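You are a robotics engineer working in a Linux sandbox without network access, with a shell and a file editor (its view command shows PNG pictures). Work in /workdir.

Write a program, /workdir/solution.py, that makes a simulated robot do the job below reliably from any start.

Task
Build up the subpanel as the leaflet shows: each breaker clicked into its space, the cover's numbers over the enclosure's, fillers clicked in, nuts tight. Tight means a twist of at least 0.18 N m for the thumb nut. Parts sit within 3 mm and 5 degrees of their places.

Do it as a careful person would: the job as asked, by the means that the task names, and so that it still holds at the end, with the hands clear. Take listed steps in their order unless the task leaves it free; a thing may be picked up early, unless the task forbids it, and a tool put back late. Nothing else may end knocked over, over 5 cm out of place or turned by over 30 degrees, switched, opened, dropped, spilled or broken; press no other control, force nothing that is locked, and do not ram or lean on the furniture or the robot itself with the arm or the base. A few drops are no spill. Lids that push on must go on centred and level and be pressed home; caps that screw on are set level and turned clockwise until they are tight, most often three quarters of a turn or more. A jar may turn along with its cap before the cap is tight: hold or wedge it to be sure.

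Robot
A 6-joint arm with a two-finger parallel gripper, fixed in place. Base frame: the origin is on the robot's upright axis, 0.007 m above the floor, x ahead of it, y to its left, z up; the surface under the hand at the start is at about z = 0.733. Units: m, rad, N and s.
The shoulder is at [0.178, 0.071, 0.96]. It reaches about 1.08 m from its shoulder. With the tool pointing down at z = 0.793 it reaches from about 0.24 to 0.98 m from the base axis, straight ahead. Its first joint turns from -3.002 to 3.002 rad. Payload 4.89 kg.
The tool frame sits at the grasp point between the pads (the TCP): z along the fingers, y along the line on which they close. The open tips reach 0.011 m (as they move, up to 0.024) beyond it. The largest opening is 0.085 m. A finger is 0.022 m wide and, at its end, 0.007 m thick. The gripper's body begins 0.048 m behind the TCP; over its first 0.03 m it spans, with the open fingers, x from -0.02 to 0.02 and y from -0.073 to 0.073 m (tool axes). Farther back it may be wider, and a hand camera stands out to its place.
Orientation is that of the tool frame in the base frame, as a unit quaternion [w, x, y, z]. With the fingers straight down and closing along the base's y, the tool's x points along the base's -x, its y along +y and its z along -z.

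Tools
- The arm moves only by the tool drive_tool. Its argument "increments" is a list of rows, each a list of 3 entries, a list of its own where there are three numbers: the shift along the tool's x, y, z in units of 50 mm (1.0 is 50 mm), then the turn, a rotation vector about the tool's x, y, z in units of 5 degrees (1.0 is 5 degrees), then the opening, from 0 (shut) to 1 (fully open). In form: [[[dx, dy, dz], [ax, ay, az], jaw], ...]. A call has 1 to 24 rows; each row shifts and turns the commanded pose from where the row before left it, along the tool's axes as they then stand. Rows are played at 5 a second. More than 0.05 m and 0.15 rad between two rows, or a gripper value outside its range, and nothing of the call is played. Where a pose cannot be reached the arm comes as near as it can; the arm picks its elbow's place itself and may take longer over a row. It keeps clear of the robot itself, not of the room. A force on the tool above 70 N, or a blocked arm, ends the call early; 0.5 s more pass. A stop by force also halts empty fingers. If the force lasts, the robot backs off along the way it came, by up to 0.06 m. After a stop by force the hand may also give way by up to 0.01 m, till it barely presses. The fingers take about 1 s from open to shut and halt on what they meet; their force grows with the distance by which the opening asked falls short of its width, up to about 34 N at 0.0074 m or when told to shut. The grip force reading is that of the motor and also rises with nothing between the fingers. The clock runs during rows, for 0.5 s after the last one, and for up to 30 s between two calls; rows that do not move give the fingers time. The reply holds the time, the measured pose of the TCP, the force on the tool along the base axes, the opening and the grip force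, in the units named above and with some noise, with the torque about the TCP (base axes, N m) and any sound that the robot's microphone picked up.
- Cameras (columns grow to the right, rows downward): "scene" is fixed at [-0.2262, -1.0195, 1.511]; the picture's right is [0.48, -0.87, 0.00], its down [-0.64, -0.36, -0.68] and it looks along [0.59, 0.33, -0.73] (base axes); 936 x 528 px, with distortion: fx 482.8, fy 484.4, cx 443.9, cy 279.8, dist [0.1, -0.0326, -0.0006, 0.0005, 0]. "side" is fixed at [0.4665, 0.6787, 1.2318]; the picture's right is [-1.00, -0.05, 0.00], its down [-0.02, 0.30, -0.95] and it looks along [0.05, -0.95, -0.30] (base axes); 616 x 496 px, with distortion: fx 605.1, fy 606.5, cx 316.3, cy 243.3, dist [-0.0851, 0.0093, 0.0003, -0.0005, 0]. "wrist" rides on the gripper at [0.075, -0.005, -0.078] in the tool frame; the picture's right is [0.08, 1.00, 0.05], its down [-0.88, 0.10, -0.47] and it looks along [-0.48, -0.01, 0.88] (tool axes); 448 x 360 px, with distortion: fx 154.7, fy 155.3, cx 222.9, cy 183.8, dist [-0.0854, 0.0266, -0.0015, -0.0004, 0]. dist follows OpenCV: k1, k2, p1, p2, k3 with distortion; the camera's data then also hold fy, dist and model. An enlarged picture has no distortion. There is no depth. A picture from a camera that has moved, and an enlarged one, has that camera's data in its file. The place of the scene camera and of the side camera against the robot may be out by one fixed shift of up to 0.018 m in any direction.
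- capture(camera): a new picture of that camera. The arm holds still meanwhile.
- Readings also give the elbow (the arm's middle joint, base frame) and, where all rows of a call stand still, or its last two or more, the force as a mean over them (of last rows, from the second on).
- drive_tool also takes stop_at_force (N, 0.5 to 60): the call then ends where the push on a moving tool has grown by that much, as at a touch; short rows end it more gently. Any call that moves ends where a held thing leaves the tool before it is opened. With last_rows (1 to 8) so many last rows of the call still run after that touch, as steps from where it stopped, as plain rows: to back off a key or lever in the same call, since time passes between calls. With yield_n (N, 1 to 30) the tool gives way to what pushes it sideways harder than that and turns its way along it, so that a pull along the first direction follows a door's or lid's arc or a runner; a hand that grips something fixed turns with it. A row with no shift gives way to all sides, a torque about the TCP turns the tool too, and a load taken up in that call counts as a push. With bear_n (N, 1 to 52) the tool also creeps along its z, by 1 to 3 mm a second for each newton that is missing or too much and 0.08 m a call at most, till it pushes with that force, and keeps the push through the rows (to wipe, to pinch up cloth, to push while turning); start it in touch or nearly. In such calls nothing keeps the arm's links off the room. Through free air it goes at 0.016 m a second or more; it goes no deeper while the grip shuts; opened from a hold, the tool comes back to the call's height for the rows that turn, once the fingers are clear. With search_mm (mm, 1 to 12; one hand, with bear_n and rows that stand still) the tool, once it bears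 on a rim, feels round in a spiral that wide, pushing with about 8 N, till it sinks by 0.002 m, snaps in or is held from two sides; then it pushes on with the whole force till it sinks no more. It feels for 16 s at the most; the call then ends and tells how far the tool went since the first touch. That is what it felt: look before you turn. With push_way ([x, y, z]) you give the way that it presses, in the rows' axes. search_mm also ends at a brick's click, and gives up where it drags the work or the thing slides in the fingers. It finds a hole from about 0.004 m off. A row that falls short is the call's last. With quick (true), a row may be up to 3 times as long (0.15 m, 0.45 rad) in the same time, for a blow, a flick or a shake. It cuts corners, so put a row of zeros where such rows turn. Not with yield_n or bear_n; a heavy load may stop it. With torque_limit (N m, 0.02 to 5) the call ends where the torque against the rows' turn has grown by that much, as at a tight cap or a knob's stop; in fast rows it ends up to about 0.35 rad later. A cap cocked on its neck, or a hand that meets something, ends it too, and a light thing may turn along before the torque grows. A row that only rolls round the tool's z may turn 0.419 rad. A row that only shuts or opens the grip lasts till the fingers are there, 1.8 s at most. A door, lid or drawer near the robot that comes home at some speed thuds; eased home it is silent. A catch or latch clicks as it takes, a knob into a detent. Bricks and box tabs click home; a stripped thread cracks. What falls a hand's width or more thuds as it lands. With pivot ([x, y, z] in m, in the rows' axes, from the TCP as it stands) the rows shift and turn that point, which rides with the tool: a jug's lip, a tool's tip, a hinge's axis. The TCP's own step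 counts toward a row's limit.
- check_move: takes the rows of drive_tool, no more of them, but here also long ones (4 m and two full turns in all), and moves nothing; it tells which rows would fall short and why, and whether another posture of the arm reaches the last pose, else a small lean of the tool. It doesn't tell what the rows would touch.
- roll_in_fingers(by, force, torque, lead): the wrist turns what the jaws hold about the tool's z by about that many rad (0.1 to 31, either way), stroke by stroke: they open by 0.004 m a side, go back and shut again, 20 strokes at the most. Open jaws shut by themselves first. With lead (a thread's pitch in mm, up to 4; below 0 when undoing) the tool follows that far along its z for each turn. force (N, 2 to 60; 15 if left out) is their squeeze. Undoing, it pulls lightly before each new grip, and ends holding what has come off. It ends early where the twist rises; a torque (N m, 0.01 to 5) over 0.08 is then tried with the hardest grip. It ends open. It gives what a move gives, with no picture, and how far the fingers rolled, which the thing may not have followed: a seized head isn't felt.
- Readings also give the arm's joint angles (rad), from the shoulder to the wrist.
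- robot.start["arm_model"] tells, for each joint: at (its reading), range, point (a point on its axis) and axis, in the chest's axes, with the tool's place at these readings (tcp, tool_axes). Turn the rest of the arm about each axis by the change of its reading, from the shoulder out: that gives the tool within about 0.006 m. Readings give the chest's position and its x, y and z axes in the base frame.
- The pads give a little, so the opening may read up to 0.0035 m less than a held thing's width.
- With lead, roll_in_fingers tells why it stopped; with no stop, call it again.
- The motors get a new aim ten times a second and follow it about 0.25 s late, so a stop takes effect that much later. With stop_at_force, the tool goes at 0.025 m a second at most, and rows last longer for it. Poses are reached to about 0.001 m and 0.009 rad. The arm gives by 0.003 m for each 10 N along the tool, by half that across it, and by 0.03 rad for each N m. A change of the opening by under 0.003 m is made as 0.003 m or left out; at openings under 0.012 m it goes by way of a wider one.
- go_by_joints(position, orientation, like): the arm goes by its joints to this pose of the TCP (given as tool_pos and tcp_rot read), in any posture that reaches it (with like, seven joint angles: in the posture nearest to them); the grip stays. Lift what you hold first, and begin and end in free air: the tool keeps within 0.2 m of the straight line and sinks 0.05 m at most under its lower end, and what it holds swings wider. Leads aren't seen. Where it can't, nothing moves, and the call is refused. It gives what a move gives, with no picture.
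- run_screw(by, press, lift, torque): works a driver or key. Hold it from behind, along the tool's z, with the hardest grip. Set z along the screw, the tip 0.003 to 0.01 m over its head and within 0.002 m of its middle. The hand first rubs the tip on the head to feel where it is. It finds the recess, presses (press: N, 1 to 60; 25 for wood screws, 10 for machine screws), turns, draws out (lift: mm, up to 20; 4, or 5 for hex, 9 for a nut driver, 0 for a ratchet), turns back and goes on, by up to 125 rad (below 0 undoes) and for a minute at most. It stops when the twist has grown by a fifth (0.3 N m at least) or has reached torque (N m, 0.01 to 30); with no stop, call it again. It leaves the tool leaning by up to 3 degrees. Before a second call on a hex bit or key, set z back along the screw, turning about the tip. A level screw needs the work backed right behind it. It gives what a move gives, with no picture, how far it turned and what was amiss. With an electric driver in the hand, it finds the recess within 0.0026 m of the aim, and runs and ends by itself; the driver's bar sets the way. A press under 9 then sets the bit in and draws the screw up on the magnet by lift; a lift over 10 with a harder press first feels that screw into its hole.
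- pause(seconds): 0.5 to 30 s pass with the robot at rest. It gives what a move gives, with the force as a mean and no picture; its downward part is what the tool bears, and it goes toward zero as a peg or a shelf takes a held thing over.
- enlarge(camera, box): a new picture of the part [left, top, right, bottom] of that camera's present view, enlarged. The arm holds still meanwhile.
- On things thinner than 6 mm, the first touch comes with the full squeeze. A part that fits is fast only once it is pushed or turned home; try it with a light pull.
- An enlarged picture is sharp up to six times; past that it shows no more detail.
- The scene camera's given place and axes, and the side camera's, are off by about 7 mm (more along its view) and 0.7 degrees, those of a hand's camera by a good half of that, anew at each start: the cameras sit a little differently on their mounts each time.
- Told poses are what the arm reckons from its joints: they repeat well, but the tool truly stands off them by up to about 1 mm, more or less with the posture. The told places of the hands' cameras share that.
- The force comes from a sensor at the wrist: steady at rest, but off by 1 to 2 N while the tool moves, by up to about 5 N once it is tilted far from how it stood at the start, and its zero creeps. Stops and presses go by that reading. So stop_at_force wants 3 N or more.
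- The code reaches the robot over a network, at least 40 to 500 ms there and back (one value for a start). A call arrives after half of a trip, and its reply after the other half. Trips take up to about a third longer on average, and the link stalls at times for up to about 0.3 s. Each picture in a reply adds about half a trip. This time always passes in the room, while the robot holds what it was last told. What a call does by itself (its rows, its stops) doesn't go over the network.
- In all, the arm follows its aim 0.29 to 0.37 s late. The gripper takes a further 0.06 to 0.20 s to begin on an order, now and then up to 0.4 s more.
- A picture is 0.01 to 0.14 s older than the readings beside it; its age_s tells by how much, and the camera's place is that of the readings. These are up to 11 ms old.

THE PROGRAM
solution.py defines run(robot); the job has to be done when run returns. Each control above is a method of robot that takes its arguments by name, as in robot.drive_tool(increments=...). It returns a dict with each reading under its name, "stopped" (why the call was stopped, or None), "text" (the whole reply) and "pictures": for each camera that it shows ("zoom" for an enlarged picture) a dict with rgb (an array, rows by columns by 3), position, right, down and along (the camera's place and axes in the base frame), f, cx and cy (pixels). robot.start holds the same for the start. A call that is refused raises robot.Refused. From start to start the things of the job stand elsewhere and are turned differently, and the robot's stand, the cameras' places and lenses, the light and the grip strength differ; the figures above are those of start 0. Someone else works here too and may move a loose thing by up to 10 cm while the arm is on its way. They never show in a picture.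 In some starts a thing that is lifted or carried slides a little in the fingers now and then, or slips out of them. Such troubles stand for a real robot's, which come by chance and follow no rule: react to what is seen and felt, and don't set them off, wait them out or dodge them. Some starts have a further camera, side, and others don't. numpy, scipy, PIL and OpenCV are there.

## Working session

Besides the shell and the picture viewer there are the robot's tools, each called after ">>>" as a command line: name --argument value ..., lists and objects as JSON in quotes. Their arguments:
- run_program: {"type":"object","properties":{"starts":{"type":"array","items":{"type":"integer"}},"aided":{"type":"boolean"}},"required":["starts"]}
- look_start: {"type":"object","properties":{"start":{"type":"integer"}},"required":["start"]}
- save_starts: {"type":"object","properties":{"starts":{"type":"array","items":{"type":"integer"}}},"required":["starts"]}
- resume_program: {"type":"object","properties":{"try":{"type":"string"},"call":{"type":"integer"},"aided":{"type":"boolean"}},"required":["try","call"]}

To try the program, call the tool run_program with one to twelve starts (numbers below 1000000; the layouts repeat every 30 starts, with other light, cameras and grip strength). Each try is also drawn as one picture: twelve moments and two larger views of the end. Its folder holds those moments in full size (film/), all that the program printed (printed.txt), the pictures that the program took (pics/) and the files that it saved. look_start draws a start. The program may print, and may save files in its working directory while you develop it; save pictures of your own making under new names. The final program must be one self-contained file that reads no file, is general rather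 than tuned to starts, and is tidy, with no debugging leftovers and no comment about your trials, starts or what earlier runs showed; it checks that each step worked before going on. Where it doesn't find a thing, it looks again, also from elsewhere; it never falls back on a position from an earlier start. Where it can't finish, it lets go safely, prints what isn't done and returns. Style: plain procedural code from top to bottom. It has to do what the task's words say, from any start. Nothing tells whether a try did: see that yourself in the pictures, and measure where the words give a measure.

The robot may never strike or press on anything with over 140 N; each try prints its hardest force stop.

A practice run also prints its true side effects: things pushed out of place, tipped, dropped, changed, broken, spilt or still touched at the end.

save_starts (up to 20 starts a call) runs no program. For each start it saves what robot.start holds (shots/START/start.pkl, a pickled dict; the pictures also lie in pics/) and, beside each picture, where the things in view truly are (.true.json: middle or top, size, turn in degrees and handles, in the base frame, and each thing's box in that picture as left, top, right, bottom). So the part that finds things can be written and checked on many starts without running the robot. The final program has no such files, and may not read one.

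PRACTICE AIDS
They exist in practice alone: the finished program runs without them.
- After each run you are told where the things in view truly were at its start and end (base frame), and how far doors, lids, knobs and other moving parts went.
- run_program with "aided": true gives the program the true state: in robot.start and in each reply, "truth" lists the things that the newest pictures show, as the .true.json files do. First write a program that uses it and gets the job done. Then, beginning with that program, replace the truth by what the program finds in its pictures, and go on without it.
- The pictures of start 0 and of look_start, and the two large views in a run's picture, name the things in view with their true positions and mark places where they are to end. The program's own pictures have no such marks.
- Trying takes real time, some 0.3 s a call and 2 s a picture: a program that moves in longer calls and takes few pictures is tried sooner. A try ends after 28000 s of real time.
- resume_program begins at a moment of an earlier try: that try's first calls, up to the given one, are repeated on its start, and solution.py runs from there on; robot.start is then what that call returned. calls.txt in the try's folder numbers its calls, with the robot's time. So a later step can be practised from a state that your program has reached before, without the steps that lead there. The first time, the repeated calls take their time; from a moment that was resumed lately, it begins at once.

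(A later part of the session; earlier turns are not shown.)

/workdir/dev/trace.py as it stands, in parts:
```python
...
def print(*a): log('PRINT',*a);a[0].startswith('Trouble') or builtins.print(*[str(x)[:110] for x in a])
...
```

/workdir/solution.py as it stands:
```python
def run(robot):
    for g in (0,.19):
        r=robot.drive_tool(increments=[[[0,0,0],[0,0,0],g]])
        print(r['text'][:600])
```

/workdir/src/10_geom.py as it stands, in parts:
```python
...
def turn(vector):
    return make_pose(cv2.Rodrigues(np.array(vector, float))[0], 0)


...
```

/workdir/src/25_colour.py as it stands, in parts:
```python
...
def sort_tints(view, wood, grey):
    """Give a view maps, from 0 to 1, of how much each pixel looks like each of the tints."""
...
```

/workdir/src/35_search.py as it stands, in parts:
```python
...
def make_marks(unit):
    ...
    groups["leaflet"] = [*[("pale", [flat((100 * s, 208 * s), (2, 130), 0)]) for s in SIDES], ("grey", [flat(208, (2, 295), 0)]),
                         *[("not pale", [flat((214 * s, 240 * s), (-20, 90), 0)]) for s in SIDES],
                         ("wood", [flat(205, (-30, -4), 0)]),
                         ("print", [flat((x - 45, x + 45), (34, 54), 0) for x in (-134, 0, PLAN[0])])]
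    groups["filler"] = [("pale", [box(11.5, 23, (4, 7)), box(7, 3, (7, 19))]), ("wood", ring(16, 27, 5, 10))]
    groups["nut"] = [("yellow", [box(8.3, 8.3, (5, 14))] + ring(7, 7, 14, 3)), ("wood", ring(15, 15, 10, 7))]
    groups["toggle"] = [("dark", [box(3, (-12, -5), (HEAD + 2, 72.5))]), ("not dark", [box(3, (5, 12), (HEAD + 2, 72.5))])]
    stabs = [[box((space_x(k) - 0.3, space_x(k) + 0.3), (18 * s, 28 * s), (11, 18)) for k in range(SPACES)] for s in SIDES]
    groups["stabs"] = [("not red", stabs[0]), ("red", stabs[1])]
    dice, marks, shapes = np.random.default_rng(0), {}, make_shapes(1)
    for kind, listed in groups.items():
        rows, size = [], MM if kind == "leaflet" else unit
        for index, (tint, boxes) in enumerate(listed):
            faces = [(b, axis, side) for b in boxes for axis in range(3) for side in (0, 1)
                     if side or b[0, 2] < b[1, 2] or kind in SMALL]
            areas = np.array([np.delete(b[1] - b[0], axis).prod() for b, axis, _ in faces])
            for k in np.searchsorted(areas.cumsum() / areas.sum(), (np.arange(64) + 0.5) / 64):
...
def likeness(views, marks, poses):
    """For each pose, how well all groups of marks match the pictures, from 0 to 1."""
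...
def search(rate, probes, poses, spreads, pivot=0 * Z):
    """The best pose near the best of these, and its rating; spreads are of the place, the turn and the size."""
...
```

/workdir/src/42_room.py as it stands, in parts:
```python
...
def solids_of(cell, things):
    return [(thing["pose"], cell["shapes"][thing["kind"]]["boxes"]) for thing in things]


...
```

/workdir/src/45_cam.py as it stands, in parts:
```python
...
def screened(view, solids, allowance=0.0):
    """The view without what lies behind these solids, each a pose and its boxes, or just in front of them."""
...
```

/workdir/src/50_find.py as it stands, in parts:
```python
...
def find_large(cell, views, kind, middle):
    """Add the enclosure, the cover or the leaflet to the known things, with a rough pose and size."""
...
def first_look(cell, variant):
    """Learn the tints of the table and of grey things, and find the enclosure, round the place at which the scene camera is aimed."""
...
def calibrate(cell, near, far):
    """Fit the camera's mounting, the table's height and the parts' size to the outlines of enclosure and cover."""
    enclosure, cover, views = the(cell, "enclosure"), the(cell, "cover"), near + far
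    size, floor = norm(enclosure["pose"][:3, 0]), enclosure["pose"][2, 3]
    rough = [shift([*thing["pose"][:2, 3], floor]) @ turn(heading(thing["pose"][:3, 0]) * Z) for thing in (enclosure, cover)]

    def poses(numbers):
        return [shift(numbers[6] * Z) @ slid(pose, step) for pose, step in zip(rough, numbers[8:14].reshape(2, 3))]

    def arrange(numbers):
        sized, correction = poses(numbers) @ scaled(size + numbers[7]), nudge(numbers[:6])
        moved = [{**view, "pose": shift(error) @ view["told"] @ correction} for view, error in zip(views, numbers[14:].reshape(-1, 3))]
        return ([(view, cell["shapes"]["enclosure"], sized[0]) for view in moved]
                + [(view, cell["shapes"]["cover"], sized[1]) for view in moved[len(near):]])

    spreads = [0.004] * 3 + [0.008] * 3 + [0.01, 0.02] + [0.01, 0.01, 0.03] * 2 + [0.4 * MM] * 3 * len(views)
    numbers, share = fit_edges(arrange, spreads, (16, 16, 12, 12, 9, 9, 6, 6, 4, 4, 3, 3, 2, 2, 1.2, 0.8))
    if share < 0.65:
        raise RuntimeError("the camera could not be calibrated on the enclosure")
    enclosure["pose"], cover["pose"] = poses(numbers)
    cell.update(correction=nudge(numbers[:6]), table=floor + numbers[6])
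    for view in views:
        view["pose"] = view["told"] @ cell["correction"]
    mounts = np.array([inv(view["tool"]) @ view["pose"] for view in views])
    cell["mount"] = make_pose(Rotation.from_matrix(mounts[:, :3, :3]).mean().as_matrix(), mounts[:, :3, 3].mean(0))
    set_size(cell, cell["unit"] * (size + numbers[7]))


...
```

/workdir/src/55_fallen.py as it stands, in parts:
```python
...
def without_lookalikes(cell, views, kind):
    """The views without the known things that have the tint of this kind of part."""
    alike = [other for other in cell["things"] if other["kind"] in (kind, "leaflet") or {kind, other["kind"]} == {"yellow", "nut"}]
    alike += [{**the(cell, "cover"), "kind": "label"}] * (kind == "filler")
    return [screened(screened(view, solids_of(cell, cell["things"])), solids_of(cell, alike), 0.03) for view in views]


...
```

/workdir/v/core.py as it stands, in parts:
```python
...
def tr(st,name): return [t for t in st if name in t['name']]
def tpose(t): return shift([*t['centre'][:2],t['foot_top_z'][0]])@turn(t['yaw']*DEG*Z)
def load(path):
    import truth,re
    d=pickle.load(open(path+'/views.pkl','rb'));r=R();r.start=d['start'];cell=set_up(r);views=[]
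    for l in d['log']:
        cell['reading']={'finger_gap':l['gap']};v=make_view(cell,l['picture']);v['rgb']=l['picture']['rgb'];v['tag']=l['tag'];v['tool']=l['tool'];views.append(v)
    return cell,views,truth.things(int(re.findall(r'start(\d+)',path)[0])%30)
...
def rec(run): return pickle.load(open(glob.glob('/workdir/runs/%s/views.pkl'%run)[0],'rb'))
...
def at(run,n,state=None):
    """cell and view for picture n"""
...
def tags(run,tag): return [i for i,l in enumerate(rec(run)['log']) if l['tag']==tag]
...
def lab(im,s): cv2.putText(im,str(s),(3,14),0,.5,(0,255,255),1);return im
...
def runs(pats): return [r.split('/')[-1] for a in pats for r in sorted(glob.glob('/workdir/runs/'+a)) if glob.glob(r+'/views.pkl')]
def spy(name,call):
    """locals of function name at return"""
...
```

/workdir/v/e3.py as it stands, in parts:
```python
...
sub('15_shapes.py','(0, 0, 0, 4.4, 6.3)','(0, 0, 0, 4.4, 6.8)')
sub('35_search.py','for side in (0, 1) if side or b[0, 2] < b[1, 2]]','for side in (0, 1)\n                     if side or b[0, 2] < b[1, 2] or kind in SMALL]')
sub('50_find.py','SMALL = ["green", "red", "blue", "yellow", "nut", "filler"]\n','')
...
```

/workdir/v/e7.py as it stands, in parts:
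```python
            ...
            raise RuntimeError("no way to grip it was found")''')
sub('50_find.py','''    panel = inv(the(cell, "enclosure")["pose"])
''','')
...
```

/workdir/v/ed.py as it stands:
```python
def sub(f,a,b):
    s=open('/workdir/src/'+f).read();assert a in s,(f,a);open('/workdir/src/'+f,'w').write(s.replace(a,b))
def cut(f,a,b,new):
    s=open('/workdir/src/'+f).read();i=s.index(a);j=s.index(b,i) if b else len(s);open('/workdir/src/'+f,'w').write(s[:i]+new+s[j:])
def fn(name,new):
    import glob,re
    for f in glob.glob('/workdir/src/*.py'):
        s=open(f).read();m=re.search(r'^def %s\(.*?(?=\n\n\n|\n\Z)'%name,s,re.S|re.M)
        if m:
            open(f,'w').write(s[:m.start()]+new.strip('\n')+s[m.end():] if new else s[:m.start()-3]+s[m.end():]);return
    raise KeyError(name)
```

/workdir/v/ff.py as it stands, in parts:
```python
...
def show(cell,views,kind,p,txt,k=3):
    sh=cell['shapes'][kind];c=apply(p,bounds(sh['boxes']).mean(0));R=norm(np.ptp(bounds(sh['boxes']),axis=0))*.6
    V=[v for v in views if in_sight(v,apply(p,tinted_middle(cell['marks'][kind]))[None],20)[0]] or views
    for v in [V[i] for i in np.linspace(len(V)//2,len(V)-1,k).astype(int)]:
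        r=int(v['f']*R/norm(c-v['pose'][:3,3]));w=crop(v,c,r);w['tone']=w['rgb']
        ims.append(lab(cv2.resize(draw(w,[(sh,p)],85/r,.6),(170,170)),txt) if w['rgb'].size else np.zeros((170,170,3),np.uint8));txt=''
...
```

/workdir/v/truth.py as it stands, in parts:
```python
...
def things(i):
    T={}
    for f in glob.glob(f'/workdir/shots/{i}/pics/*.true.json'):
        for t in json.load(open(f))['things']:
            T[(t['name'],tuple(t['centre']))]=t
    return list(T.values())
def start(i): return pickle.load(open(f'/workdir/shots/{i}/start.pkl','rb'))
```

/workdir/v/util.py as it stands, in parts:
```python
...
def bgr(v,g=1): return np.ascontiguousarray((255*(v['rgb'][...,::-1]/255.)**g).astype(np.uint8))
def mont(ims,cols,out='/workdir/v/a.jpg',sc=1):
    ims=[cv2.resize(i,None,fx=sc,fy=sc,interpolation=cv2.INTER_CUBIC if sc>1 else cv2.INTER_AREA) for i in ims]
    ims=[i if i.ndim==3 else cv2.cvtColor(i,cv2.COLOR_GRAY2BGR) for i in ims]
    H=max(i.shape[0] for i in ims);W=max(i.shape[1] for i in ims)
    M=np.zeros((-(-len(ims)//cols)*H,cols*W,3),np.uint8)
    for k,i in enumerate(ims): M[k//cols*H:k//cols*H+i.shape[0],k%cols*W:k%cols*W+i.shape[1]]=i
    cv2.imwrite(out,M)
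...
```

View /workdir/v/a.jpg

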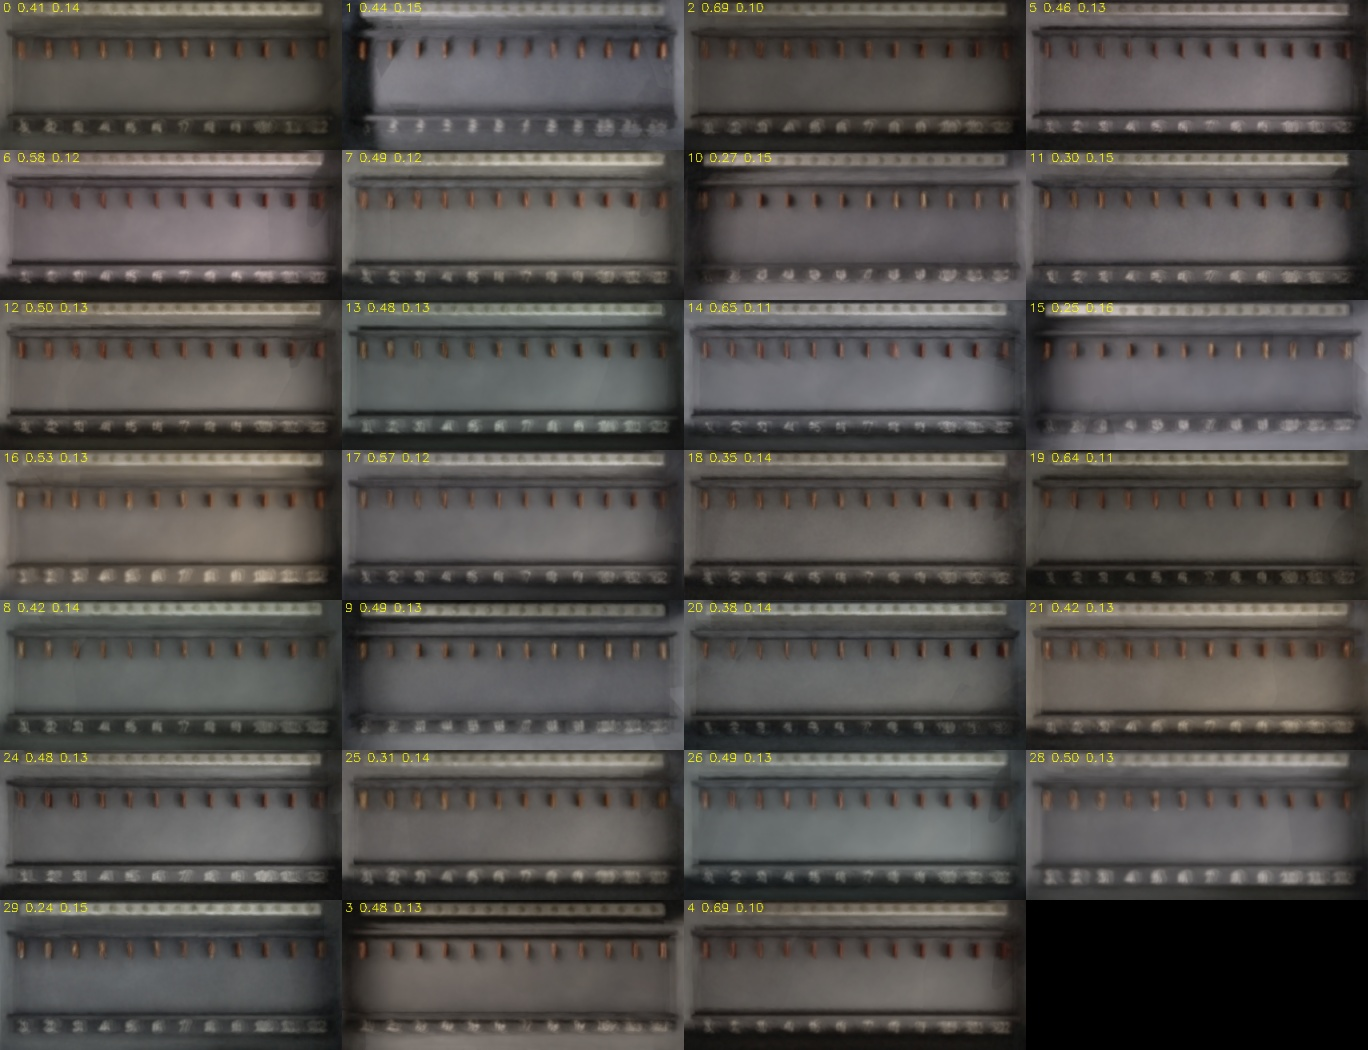

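```bash
cd /workdir/v; export OMP_NUM_THREADS=1; python3 - <<'E'
from ed import *
sub('35_search.py','[("not red", stabs[0]), ("red", stabs[1])]','[("grey", stabs[0]), ("not grey", stabs[1])]')
E
cat > ca.py <<'E'
from core import *
import core,truth,re,os
def rough(run,k=0):
    V=[at(run,22*k+n,0) for n in range(22)];cell=V[0][0];views=[v for _,v in V]
    f='/tmp/rough_%s_%d.pkl'%(run,k)
    if os.path.exists(f): cell.update(pickle.load(open(f,'rb')))
    else:
        core.survey=lambda *a:views[:3];first_look(cell,0)
    for v in views: sort_tints(v,cell['wood'],cell['grey'])
    if not os.path.exists(f):
        for kind in ('cover','leaflet'): find_large(cell,views[8:14],kind,the(cell,'enclosure')['pose'][:3,3])
        pickle.dump({a:cell[a] for a in('wood','grey','things')},open(f,'wb'))
    return cell,views[14:],views[3:14]
if __name__=='__main__':
  for run in runs(sys.argv[1:]):
    if not tags(run,'read_leaflet'): continue
    T=tr(truth.things(int(re.findall(r'start(\d+)',run)[0])%30),'encl')[0]
    cell,near,far=rough(run);E=the(cell,'enclosure');r='%.2f %.0f'%(norm(E['pose'][:3,0])-T['size'][0]/.36,1e3*(E['pose'][2,3]-T['foot_top_z'][0]))
    l=spy('calibrate',lambda:calibrate(cell,near,far));E=E['pose']
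    print(run[9:],r,'sh %.2f'%l['share'],'du %.3f'%(cell['unit']*1e3-T['size'][0]/.36),((E[:3,3]-tpose(T)[:3,3])*1e3).round(1),likeness(near,cell['marks']['stabs'],np.array([E,E@turn(np.pi*Z)])),flush=True)
E
(python3 ca.py '019*' '017_start[012]' > s1.txt &  python3 ca.py '018*' '017_start[567]' > s2.txt; wait); cat s1.txt s2.txt
```

```text
20 -0.00 1 sh 0.89 du -0.002 [ 0.  -0.6  0.3] [0.73 0.09]
21 0.00 -2 sh 0.86 du -0.002 [ 0.8  0.2 -0.4] [0.74 0.08]
24 0.01 4 sh 0.95 du -0.001 [ 0.4 -0.4 -0.3] [0.72 0.09]
25 -0.00 5 sh 0.82 du -0.002 [-0.8 -1.  -0.5] [0.81 0.06]
26 0.01 -8 sh 0.86 du -0.003 [-0.7 -0.6 -1. ] [0.07 0.78]
28 -0.00 2 sh 0.78 du -0.002 [ 0.9  0.5 -0.4] [0.77 0.08]
29 0.01 -4 sh 0.88 du -0.002 [-0.9 -0.2 -0.9] [0.11 0.63]
3 0.00 -2 sh 0.88 du -0.002 [ 0.2 -0.5 -0.1] [0.08 0.74]
4 0.01 -12 sh 0.90 du -0.003 [ 0.4  0.5 -1.2] [0.1  0.68]
0 0.00 -4 sh 0.83 du -0.003 [-0.3 -0.3  0.1] [0.69 0.1 ]
1 0.02 -10 sh 0.86 du -0.002 [ 0.2 -0.4  0.8] [0.77 0.07]
2 -0.01 2 sh 0.83 du -0.005 [-0.3  0.5 -0.4] [0.78 0.08]
10 0.01 -10 sh 0.89 du -0.001 [ 0.3  0.3 -1.3] [0.08 0.75]
11 0.00 -7 sh 0.93 du -0.003 [-0.7  1.6 -0.3] [0.69 0.1 ]
12 0.01 -2 sh 0.92 du -0.003 [ 0.8 -0.1 -0.9] [0.13 0.53]
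13 0.00 -4 sh 0.88 du -0.003 [-0.8 -0.7 -1.2] [0.68 0.1 ]
14 0.01 -1 sh 0.90 du -0.002 [ 0.1  0.1 -0.5] [0.08 0.77]
15 -0.00 -6 sh 0.89 du -0.002 [-0.6  0.6 -0.5] [0.69 0.09]
16 0.01 -12 sh 0.86 du -0.001 [-0.6 -0.9  0.3] [0.78 0.07]
17 0.01 -9 sh 0.90 du -0.001 [-1.3  0.7  0.4] [0.79 0.08]
18 0.00 -1 sh 0.90 du -0.002 [-0.5  0.7  0.1] [0.1  0.68]
19 -0.00 -1 sh 0.90 du -0.004 [-0.3  0.4 -0.8] [0.72 0.09]
8 0.00 0 sh 0.84 du -0.001 [-0.3 -0.3 -0.2] [0.69 0.1 ]
9 0.01 1 sh 0.90 du 0.000 [ 0.6  0.6 -0.2] [0.74 0.08]
5 0.00 -6 sh 0.94 du -0.002 [0.  0.2 0.2] [0.68 0.1 ]
6 -0.01 1 sh 0.93 du -0.001 [-0.2 -0.1 -0.7] [0.1  0.67]
7 0.01 -4 sh 0.88 du -0.002 [-0.5  0.  -0.5] [0.06 0.79]
```

```bash
cd /workdir/v; export OMP_NUM_THREADS=1; python3 - <<'E'
from ed import *
sub('50_find.py','if share < 0.65:','if share < 0.71:')
from core import *
ims=[]
for n in (291,293,294,355,357,358):
    cell,v=at('019_start4',n);w=without_lookalikes(cell,[v],'filler')[0]
    t=(v['tints'][TINTS.index('white')]*255).astype(np.uint8);t=np.dstack([t,t,t]);t[...,2]|=np.where(w['depth']<screened(v,solids_of(cell,cell['things']))['depth']-.01,128,0).astype(np.uint8)
    ims+=[lab(bgr(v,1),n),t]
mont(ims,4,sc=.7)
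E
```

```text
(no output)
```

View /workdir/v/a.jpg

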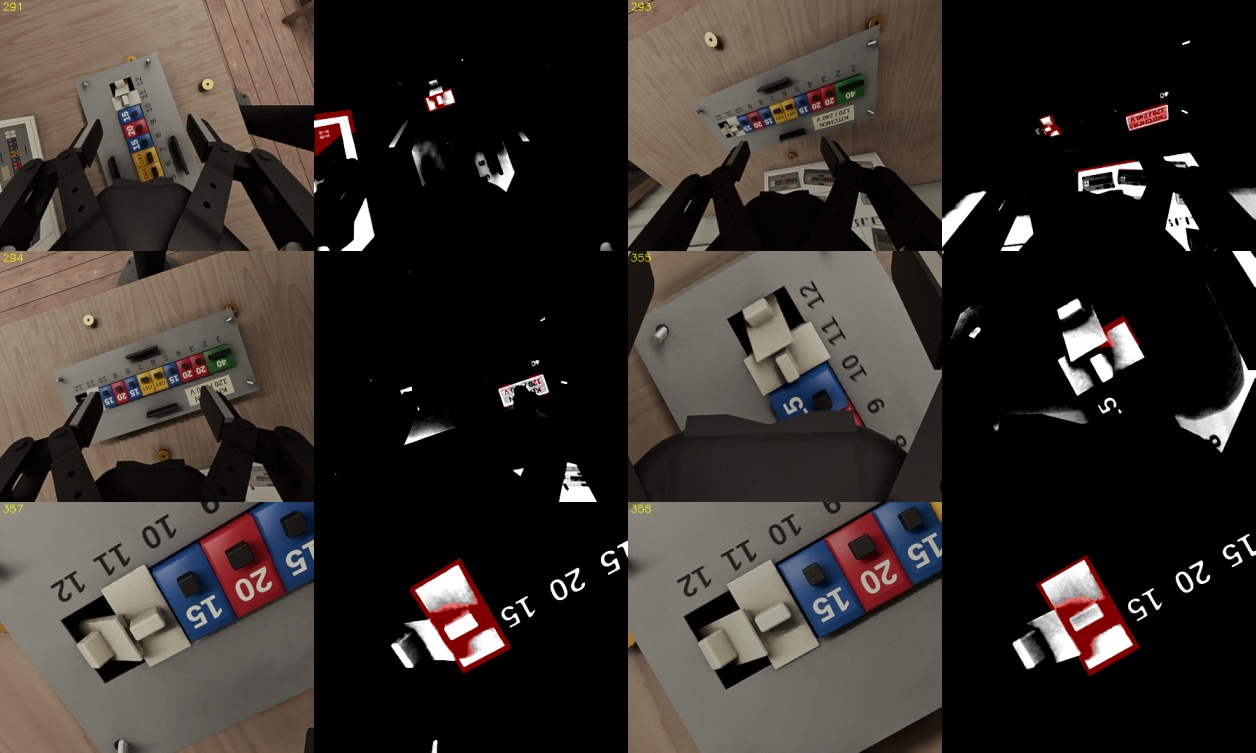

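```bash
cd /workdir; cat > v/show.sh <<'E'
#!/bin/bash
# show.sh run t0 t1
awk -v a=$2 -v b=$3 '$1>=a && $1<=b' /workdir/runs/$1/log.txt | grep -v "find_parts\|do_job\|press_home\|heard snap${4:+\|$4}" | sed 's/stopped in row/R/g; s/; the commanded.*//; s/up\[0. 0. 1.\]//; s/PRINT Trouble with the/!!/; s/measure_//; s/ c[0-9]* / /' | tr -s ' ' | cut -c1-110
E
chmod +x v/show.sh; v/show.sh 019_start29 700 945 measure_panel;  echo; v/show.sh 019_start29 1800 1876 measure_panel; echo; v/show.sh 019_start29 2300 2712 measure_panel; cd v; export OMP_NUM_THREADS=1; python3 - <<'E'
from core import *
run='019_start29';L=rec(run)['log'];ims=[]
import re
for l in open('/workdir/runs/%s/log.txt'%run):
    m=re.search(r'(\d+) as_it_lies v(\d+)',l)
    if m and (int(m.group(1))<750 or 1800<int(m.group(1))<2400):
        n=int(m.group(2))
        for k in (n-6,n-4,n-1,n): ims.append(lab(bgr(at(run,k)[1],.7),k))
mont(ims,4,sc=.6)
E
```

```text
 707 fit_freely v105 blue 19 [739.8 139.8 754.4] [ 3.4 -23. -23. 3. ]
 707 fit_freely v105 blue 19 [707.8 107.8 858.4] [3.6 0.3 0.1 2.5]
 707 fit_freely v105 blue 19 [683.8 19.8 794.4] [ 4.5 -3.8 -3.8 3.5]
 707 fit_freely v105 blue 19 [731.8 99.8 786.4] [ 6.5 -5.7 -5.7 7.4]
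 733 locate v106 blue 0.018 sh 0.90 sc 0.65 [ 0. 1.3 -0.7] [1.1 0. 0. ]
 747 close_on v106 blue [641.9 15.7 743.9] h-178.5 up[1. 0. 0.] w68 z[-0.7 0. -0.7] gap 68.5
 748 put_down v106 [676.4 -73.4 732.4] h-150.0 
 748 !! blue: there is no clear way for the hand
 752 put_down v106 [641.9 15.7 743.9] h-178.5 up[1. 0. 0.]
 752 PRINT Trouble putting the blue back: there is no clear way for the hand
 752 call 380 heard thud stopped None
 831 fit_freely v126 blue 19 [676.1 20.1 754.4] [79.3 27.3 29.5 78.2]
 862 fit_freely v134 blue 8 [676. 29. 744.7] [81.9 18.3 19.1 85.1]
 862 as_it_lies v134 blue False [-241.8 -215.9 12. ] h-39.4 up[1. 0. 0.]
 862 fit_freely v134 blue 19 [740.1 116.1 754.4] [79.8 21.4 21.4 80.9]
 897 fit_freely v142 blue 8 [737.6 126.5 745.1] [87.8 15.2 17.7 83.9]
 897 as_it_lies v142 blue False [-351.9 -188.1 11.7] h-33.8 up[ 1. -0. -0.]
 897 fit_freely v142 blue 19 [724.1 116.1 794.4] [ 5.9 -7.9 -7.8 4.1]
 897 fit_freely v142 blue 19 [708.1 68.1 850.4] [ 0.8 -4.2 -3.7 0.5]
 897 fit_freely v142 blue 19 [748.1 108.1 746.4] [ 1.4 -102.3 -102.3 0.8]
 897 fit_freely v142 blue 19 [ 932.1 -571.9 778.4] [0. 0. 0. 0.]
 926 locate v143 blue 0.018 sh 0.86 sc 0.79 [ 0. 0.1 -0.2] [ 0.2 0. -0. ]
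 939 close_on v143 blue [630.2 1.8 743.9] h-149.7 up[1. 0. 0.] w68 z[-0.7 0. -0.7] gap 68.5
 940 put_down v143 [720. -40.7 732.4] h30.0 
 940 !! blue: there is no clear way for the hand
 944 put_down v143 [630.2 1.8 743.9] h-149.7 up[1. 0. 0.]
 944 PRINT Trouble putting the blue back: there is no clear way for the hand
 944 call 468 heard thud stopped None

 1815 fit_freely v285 blue 19 [724. 115.5 794.4] [ 6.2 -8.5 -8.6 4.2]
 1815 fit_freely v285 blue 19 [ 756. -260.5 842.4] [ 3.4 -13.1 -13. 1.2]
 1815 fit_freely v285 blue 19 [ 932. -572.5 778.4] [ 0. -2.8 -2.8 0. ]
 1815 fit_freely v285 blue 19 [ 748. -276.5 794.4] [27.7 4.8 4.4 27.5]
 1859 fit_freely v293 blue 8 [ 757. -269.2 788.8] [46.4 11. 8. 46.3]
 1859 as_it_lies v293 blue True [18. 5.9 80.3] h-170.7 up[-0.9 -0.2 -0.4]
 1875 close_on v293 blue [ 747.3 -319.4 812.8] h78.9 up[-0.9 -0.2 -0.4] w68 z[1. 0. 0.3] gap 0.0
 1875 !! yellow: the fingers missed it

 2323 fit_freely v365 yellow 19 [1011.4 -356.2 810.4] [0. 1.3 1.3 0. ]
 2323 fit_freely v365 yellow 19 [ 939.4 -548.2 778.4] [ 0. -8.9 -8.2 0. ]
 2323 fit_freely v365 yellow 19 [ 891.4 -220.2 786.4] [ 3.5 -21. -20.4 -2. ]
 2323 fit_freely v365 yellow 19 [ 763.4 -308.2 786.4] [48.8 21.6 18.9 49.2]
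 2366 fit_freely v373 yellow 8 [ 754.9 -294.1 785.7] [54.6 12.3 12.2 53.9]
 2366 as_it_lies v373 yellow True [45. -0.7 77.2] h-179.8 up[-0.9 -0.1 -0.4]
 2366 fit_freely v373 blue 19 [723.4 115.8 794.4] [ 7.1 -6. -6. 3.5]
 2366 fit_freely v373 blue 19 [ 755.4 -260.2 842.4] [ 2.6 -14.3 -13.6 1.3]
 2366 fit_freely v373 blue 19 [ 931.4 -572.2 778.4] [ 0. -10.8 -11.1 0. ]
 2399 close_on v373 yellow [ 731. -342.1 809.7] h69.7 up[-0.9 -0.1 -0.4] w68 z[1. 0. 0.3] gap 0.0
 2399 !! yellow: the fingers missed it
 2477 fit_freely v393 yellow 19 [ 939.5 -548.3 778.4] [ 0. -8.2 -8.2 0. ]
 2477 fit_freely v393 yellow 19 [1011.5 -356.3 810.4] [ 0. -14.6 -14.6 0. ]
 2477 fit_freely v393 yellow 19 [ 891.5 -220.3 778.4] [ 1.1 -22.4 -25.6 -0.1]
 2477 fit_freely v393 yellow 19 [ 731.5 -308.3 842.4] [ 8.2 -4.5 -4.5 8. ]
 2477 fit_freely v393 blue 19 [739.5 139.7 754.4] [ 3.9 -27.4 -28.7 3.2]
 2477 fit_freely v393 blue 19 [715.5 123.7 818.4] [ 5.1 -9.2 -8.2 6.2]
 2477 fit_freely v393 blue 19 [ 931.5 -572.3 778.4] [0. 0. 0. 0.]
 2477 fit_freely v393 blue 19 [ 755.5 -260.3 842.4] [ 2.2 -17.2 -17.3 1.6]
 2509 locate v394 yellow 0.018 sh 0.40 sc 0.49 [-22.6 -17. -1.1] [-4.9 4.9 89.9]
 2509 locate v395 yellow 0.1 sh 0.72 sc 0.57 [ 8.3 20.9 8.7] [41.6 -5.6 2.1]
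 2509 locate v396 yellow 0.018 sh 0.44 sc 0.47 [ -7.8 -20.9 8. ] [-41.6 4.4 -1.7]
 2509 !! yellow: it is not where it was seen before
 2603 fit_freely v416 yellow 19 [1011.2 -356.2 810.4] [ 0. -1.4 -1.3 0. ]
 2603 fit_freely v416 yellow 19 [ 891.2 -220.2 786.4] [ 4.5 -5.1 -3.1 -0.9]
 2603 fit_freely v416 yellow 19 [ 939.2 -548.2 778.4] [0. 3.7 3.6 0. ]
 2603 fit_freely v416 yellow 19 [ 763.2 -308.2 786.4] [32.5 -8.4 -6.2 32.3]
 2646 fit_freely v424 yellow 8 [ 756.2 -301.8 780.9] [40.1 14.1 11.7 39.8]
 2646 as_it_lies v424 yellow True [39.8 13.3 77.7] h21.5 up[ 0.9 0.4 -0.4]
 2646 fit_freely v424 blue 19 [731.2 115.8 794.4] [ 8.2 -6. -5.9 6.8]
 2646 fit_freely v424 blue 19 [ 779.2 -276.2 802.4] [30.7 8.5 7.8 31.1]
 2686 fit_freely v432 blue 8 [ 778.4 -265.1 786.1] [25.1 4.2 5.2 25.1]
 2686 fit_freely v432 blue 19 [ 931.2 -572.2 778.4] [ 0. -7.7 -6.9 0. ]
 2686 fit_freely v432 blue 19 [ 747.2 -260.2 842.4] [ 1. -18.6 -18.9 -1.3]
 2711 close_on v432 yellow [ 745.7 -342.1 810.1] h-89.0 up[ 0.9 0.4 -0.4] w68 z[-1. 0. 0.3] gap 0.0
 2711 !! yellow: the fingers missed it
```

View /workdir/v/a.jpg

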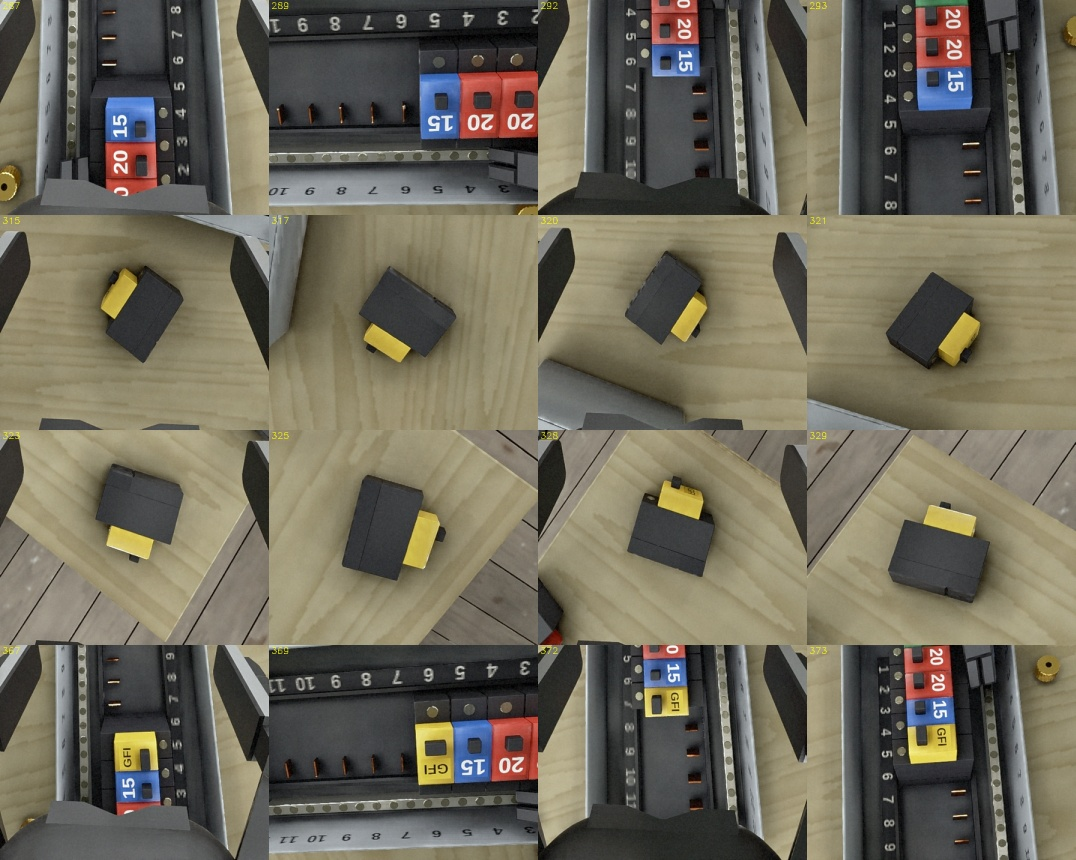

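```bash
cd /workdir && wc -l src/* && cat build.sh && cat src/00_head.py src/60_plan.py
```

```text
   19 src/00_head.py
   71 src/10_geom.py
   75 src/15_shapes.py
   86 src/20_arm.py
   34 src/22_grips.py
   38 src/25_colour.py
  163 src/30_edges.py
  113 src/35_search.py
   60 src/40_move.py
   84 src/42_room.py
   51 src/45_cam.py
  191 src/50_find.py
  171 src/52_scene.py
  115 src/55_fallen.py
  122 src/60_plan.py
  129 src/65_handle.py
  141 src/70_fit.py
   74 src/80_rescue.py
   31 src/90_run.py
 1768 total
#!/bin/bash
# build.sh [dev files...]
cd /workdir; cat src/[0-9]*.py "$@" > solution.py; python3 -m py_compile solution.py
"""Build up a subpanel: breakers, cover, fillers and thumb nuts, as its leaflet shows.

The wrist camera is calibrated on the enclosure. Each part is then found by its colours, measured by
fitting its outline, and measured again in the fingers before it is pressed or turned home.
Poses are 4 x 4 matrices in the base frame; lengths are metres unless they are marked as mm.
"""
import itertools
from collections import Counter
from functools import partial, reduce

import cv2
import numpy as np
from numpy.linalg import inv, norm
from scipy.spatial import ConvexHull
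from scipy.spatial.transform import Rotation

MM = 0.001
DEG = np.pi / 180
X, Y, Z = np.eye(3)


# ---------------------------------------------------------------- choosing grips and resting places

def seat_of(cell, job):
    return the(cell, job["onto"])["pose"] @ job["seat"]


def backed_off(cell, tool):
    """The pose from which the fingers go straight in to a grip."""
    return tool @ shift(-np.clip((cell["table"] + HOVER + 0.02 - tool[2, 3]) / -tool[2, 2], 0.06, 0.1) * Z)


def comes_from_above(pose, grip):
    axes = (pose @ grip["spin"] @ grip["pose"])[2, :3]
    return axes[2] < -0.48 and abs(axes[1]) < 0.65


def can_grip(cell, room, pose, grip):
    """Whether the fingers can go in to a part with this grip, close, and lift it."""
    tool = pose @ grip["spin"] @ grip["pose"]
    if not comes_from_above(pose, grip) or spare_reach(cell["arm"], shift(0.03 * Z) @ tool) < 3 * MM:
        return False
    return (is_free(cell, room, np.linspace(tool, backed_off(cell, tool), 4), hand_balls(cell, grip["opening"]))
            and is_free(cell, room, [tool], hand_balls(cell, grip["width"] + 2.1 * MARGIN)))


def seating(cell, job, grip):
    """The part's pose in its seat, of those that look alike, that the hand can best give it with this grip."""
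    room, seat = obstacles(cell, cell["things"]), seat_of(cell, job)
    spins = [other for other in cell["grips"][job["kind"]] if grip["final"] and np.array_equal(other["pose"], grip["pose"])]
    spins.sort(key=lambda other: abs(posture_of(cell["arm"], seat @ other["spin"] @ other["pose"])[5]))
    return next((other["spin"] for other in spins if can_grip(cell, room, seat, other)), None)


def on_ground(cell, places, inset):
    """Which places lie so far inside the part of the table over which the things were spread at first."""
    return (places[..., :2] @ cell["ground"][:, :2].T + cell["ground"][:, 2] < -inset).all(-1)


def suits(cell, stance, grip):
    """Whether the hand stays above the table with this grip on a part in this stance."""
    tool, hand = stance @ grip["spin"] @ grip["pose"], hand_balls(cell, grip["width"])
    return comes_from_above(stance, grip) and (apply(tool, hand[:, :3])[:, 2] - hand[:, 3]).min() > MARGIN


def free_spots(cell, room, place):
    """Places on the table, well apart and in reach; those near this place and with room round them come first."""
    middle, spots = np.r_[place[:2], cell["table"]], []
    places = grid(middle, 0.7, 0.015)
    places = places[on_ground(cell, places, 0.02) & (norm((places - cell["arm"]["base"])[:, :2], axis=1) < 0.87)]
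    rooms = np.array([min(clearance(room, np.r_[place + 0.01 * Z, 0][None]), 0.075) for place in places])
    for index in np.argsort(norm(places - middle, axis=1) - 12 * rooms):
        if rooms[index] > 0.025 and all(norm(places[index] - spot) > 0.04 for spot in spots):
            spots.append(places[index])
    return spots[:30]


def resting_place(cell, thing, grips, finals):
    """A grip, and a pose on the table in which the part is nearer to being fitted than it is now."""
    kind, pose, room = thing["kind"], thing["pose"], obstacles(cell, others(cell, thing))
    boxes, all_stances = cell["shapes"][kind]["boxes"], cell["stances"][kind]
    spots = free_spots(cell, room, apply(pose, bounds(boxes).mean(0)))
    roomy, outward = (room[0], room[1] + 6 * MM), shift(0.01 * level(bearing_of(cell, pose[:3, 3])))
    for stance in all_stances:
        if stance[2, 2] < pose[2, 2] - 0.9:
            break
        onward = [grip for grip in cell["grips"][kind] if suits(cell, stance, grip) and (stance @ grip["spin"] @ grip["pose"])[2, 2] < -0.6
                  and any(better[2, 2] > stance[2, 2] + 0.01 and suits(cell, better, grip) for better in all_stances)]
        usable = [grip for grip in grips if suits(cell, stance, grip)]
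        usable.sort(key=lambda grip: round(max((p @ grip["spin"] @ grip["pose"])[2, 2] for p in (pose, stance)), 2))
        for spot, grip in itertools.product(spots, usable[:6]):
            for target in sorted(spread_out([spot], np.arange(0, 360, 30) * DEG, [stance]), key=lambda p: norm(turn_between(pose, p))):
                if (can_grip(cell, room, target, grip) and clearance(roomy, lattice(boxes, target)) > MARGIN
                        and any(can_grip(cell, roomy, outward @ target, after) for after in onward or finals)):
                    return grip, target
    return None


def sliding_place(cell, thing, grips, is_good):
    """A grip, and the nearest good pose to which the cover, alone or with the whole panel, can be slid."""
    pose, boxes = thing["pose"], cell["shapes"]["cover"]["boxes"]
    still = [other for other in others(cell, thing) if not (other.get("fitted") and thing.get("fitted"))]
    room, steps = obstacles(cell, still), itertools.product(grid(0 * Z, 0.2, 0.015), np.array([0, 10, -10, 20, -20]) * DEG)
    steps = sorted((np.r_[way[:2], angle] for way, angle in steps), key=lambda step: norm(step * [1, 1, 0.2]))
    for barriers in (still, [other for other in still if other["kind"] not in SMALL]):
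        barrier = obstacles(cell, barriers)
        for step in steps:
            target = slid(pose, step)
            if not (on_ground(cell, target[:3, 3], 0.06) and is_good(target)):
                continue
            swept = [lattice(boxes, slid(pose, share * step)) * [1, 1, 0, 0] + [0, 0, cell["table"] + 5 * MM, 0]
                     for share in np.linspace(1, 0, 6, endpoint=False)]
            if all(clearance(barrier, balls) > MARGIN for balls in swept):
                for grip in grips:
                    if can_grip(cell, room, target, grip):
                        return grip, target
    return None


def possible_grips(cell, thing):
    """The grips for which there is room round a part; in a tight spot, with the fingers opened less."""
    grips, room = cell["grips"][thing["kind"]], obstacles(cell, cell["things"], [thing])
    narrow, tight = [{**grip, "opening": grip["width"] + 7 * MM} for grip in grips], obstacles(cell, cell["things"], cell["things"])
    return ([grip for grip in grips if can_grip(cell, room, thing["pose"], grip)]
            or [grip for grip in narrow if can_grip(cell, tight, thing["pose"], grip)])


def plan_move(cell, thing, job):
    """A grip for the part, and the pose to move it to first, or None if that grip takes it to its seat."""
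    grips = possible_grips(cell, thing)
    finals = [grip for grip in cell["grips"][thing["kind"]] if grip["final"] and seating(cell, job, grip) is not None]
    direct = [grip for grip in grips if any(grip is final for final in finals)]
    if direct:
        tools = [thing["pose"] @ grip["spin"] @ grip["pose"] for grip in direct]
        rolls = [posture_of(cell["arm"], tool)[5] - posture_of(cell["arm"], cell["aim"])[5] for tool in tools]
        return direct[np.argmin([1000 * tool[2, 2] + abs(roll) for tool, roll in zip(tools, rolls)])], None
    if thing["kind"] != "cover":
        return resting_place(cell, thing, grips, finals)
    room = obstacles(cell, others(cell, thing))
    outward = shift(0.01 * level(bearing_of(cell, thing["pose"][:3, 3])))
    return sliding_place(cell, thing, grips, lambda pose: any(can_grip(cell, room, outward @ pose, grip) for grip in finals))
```

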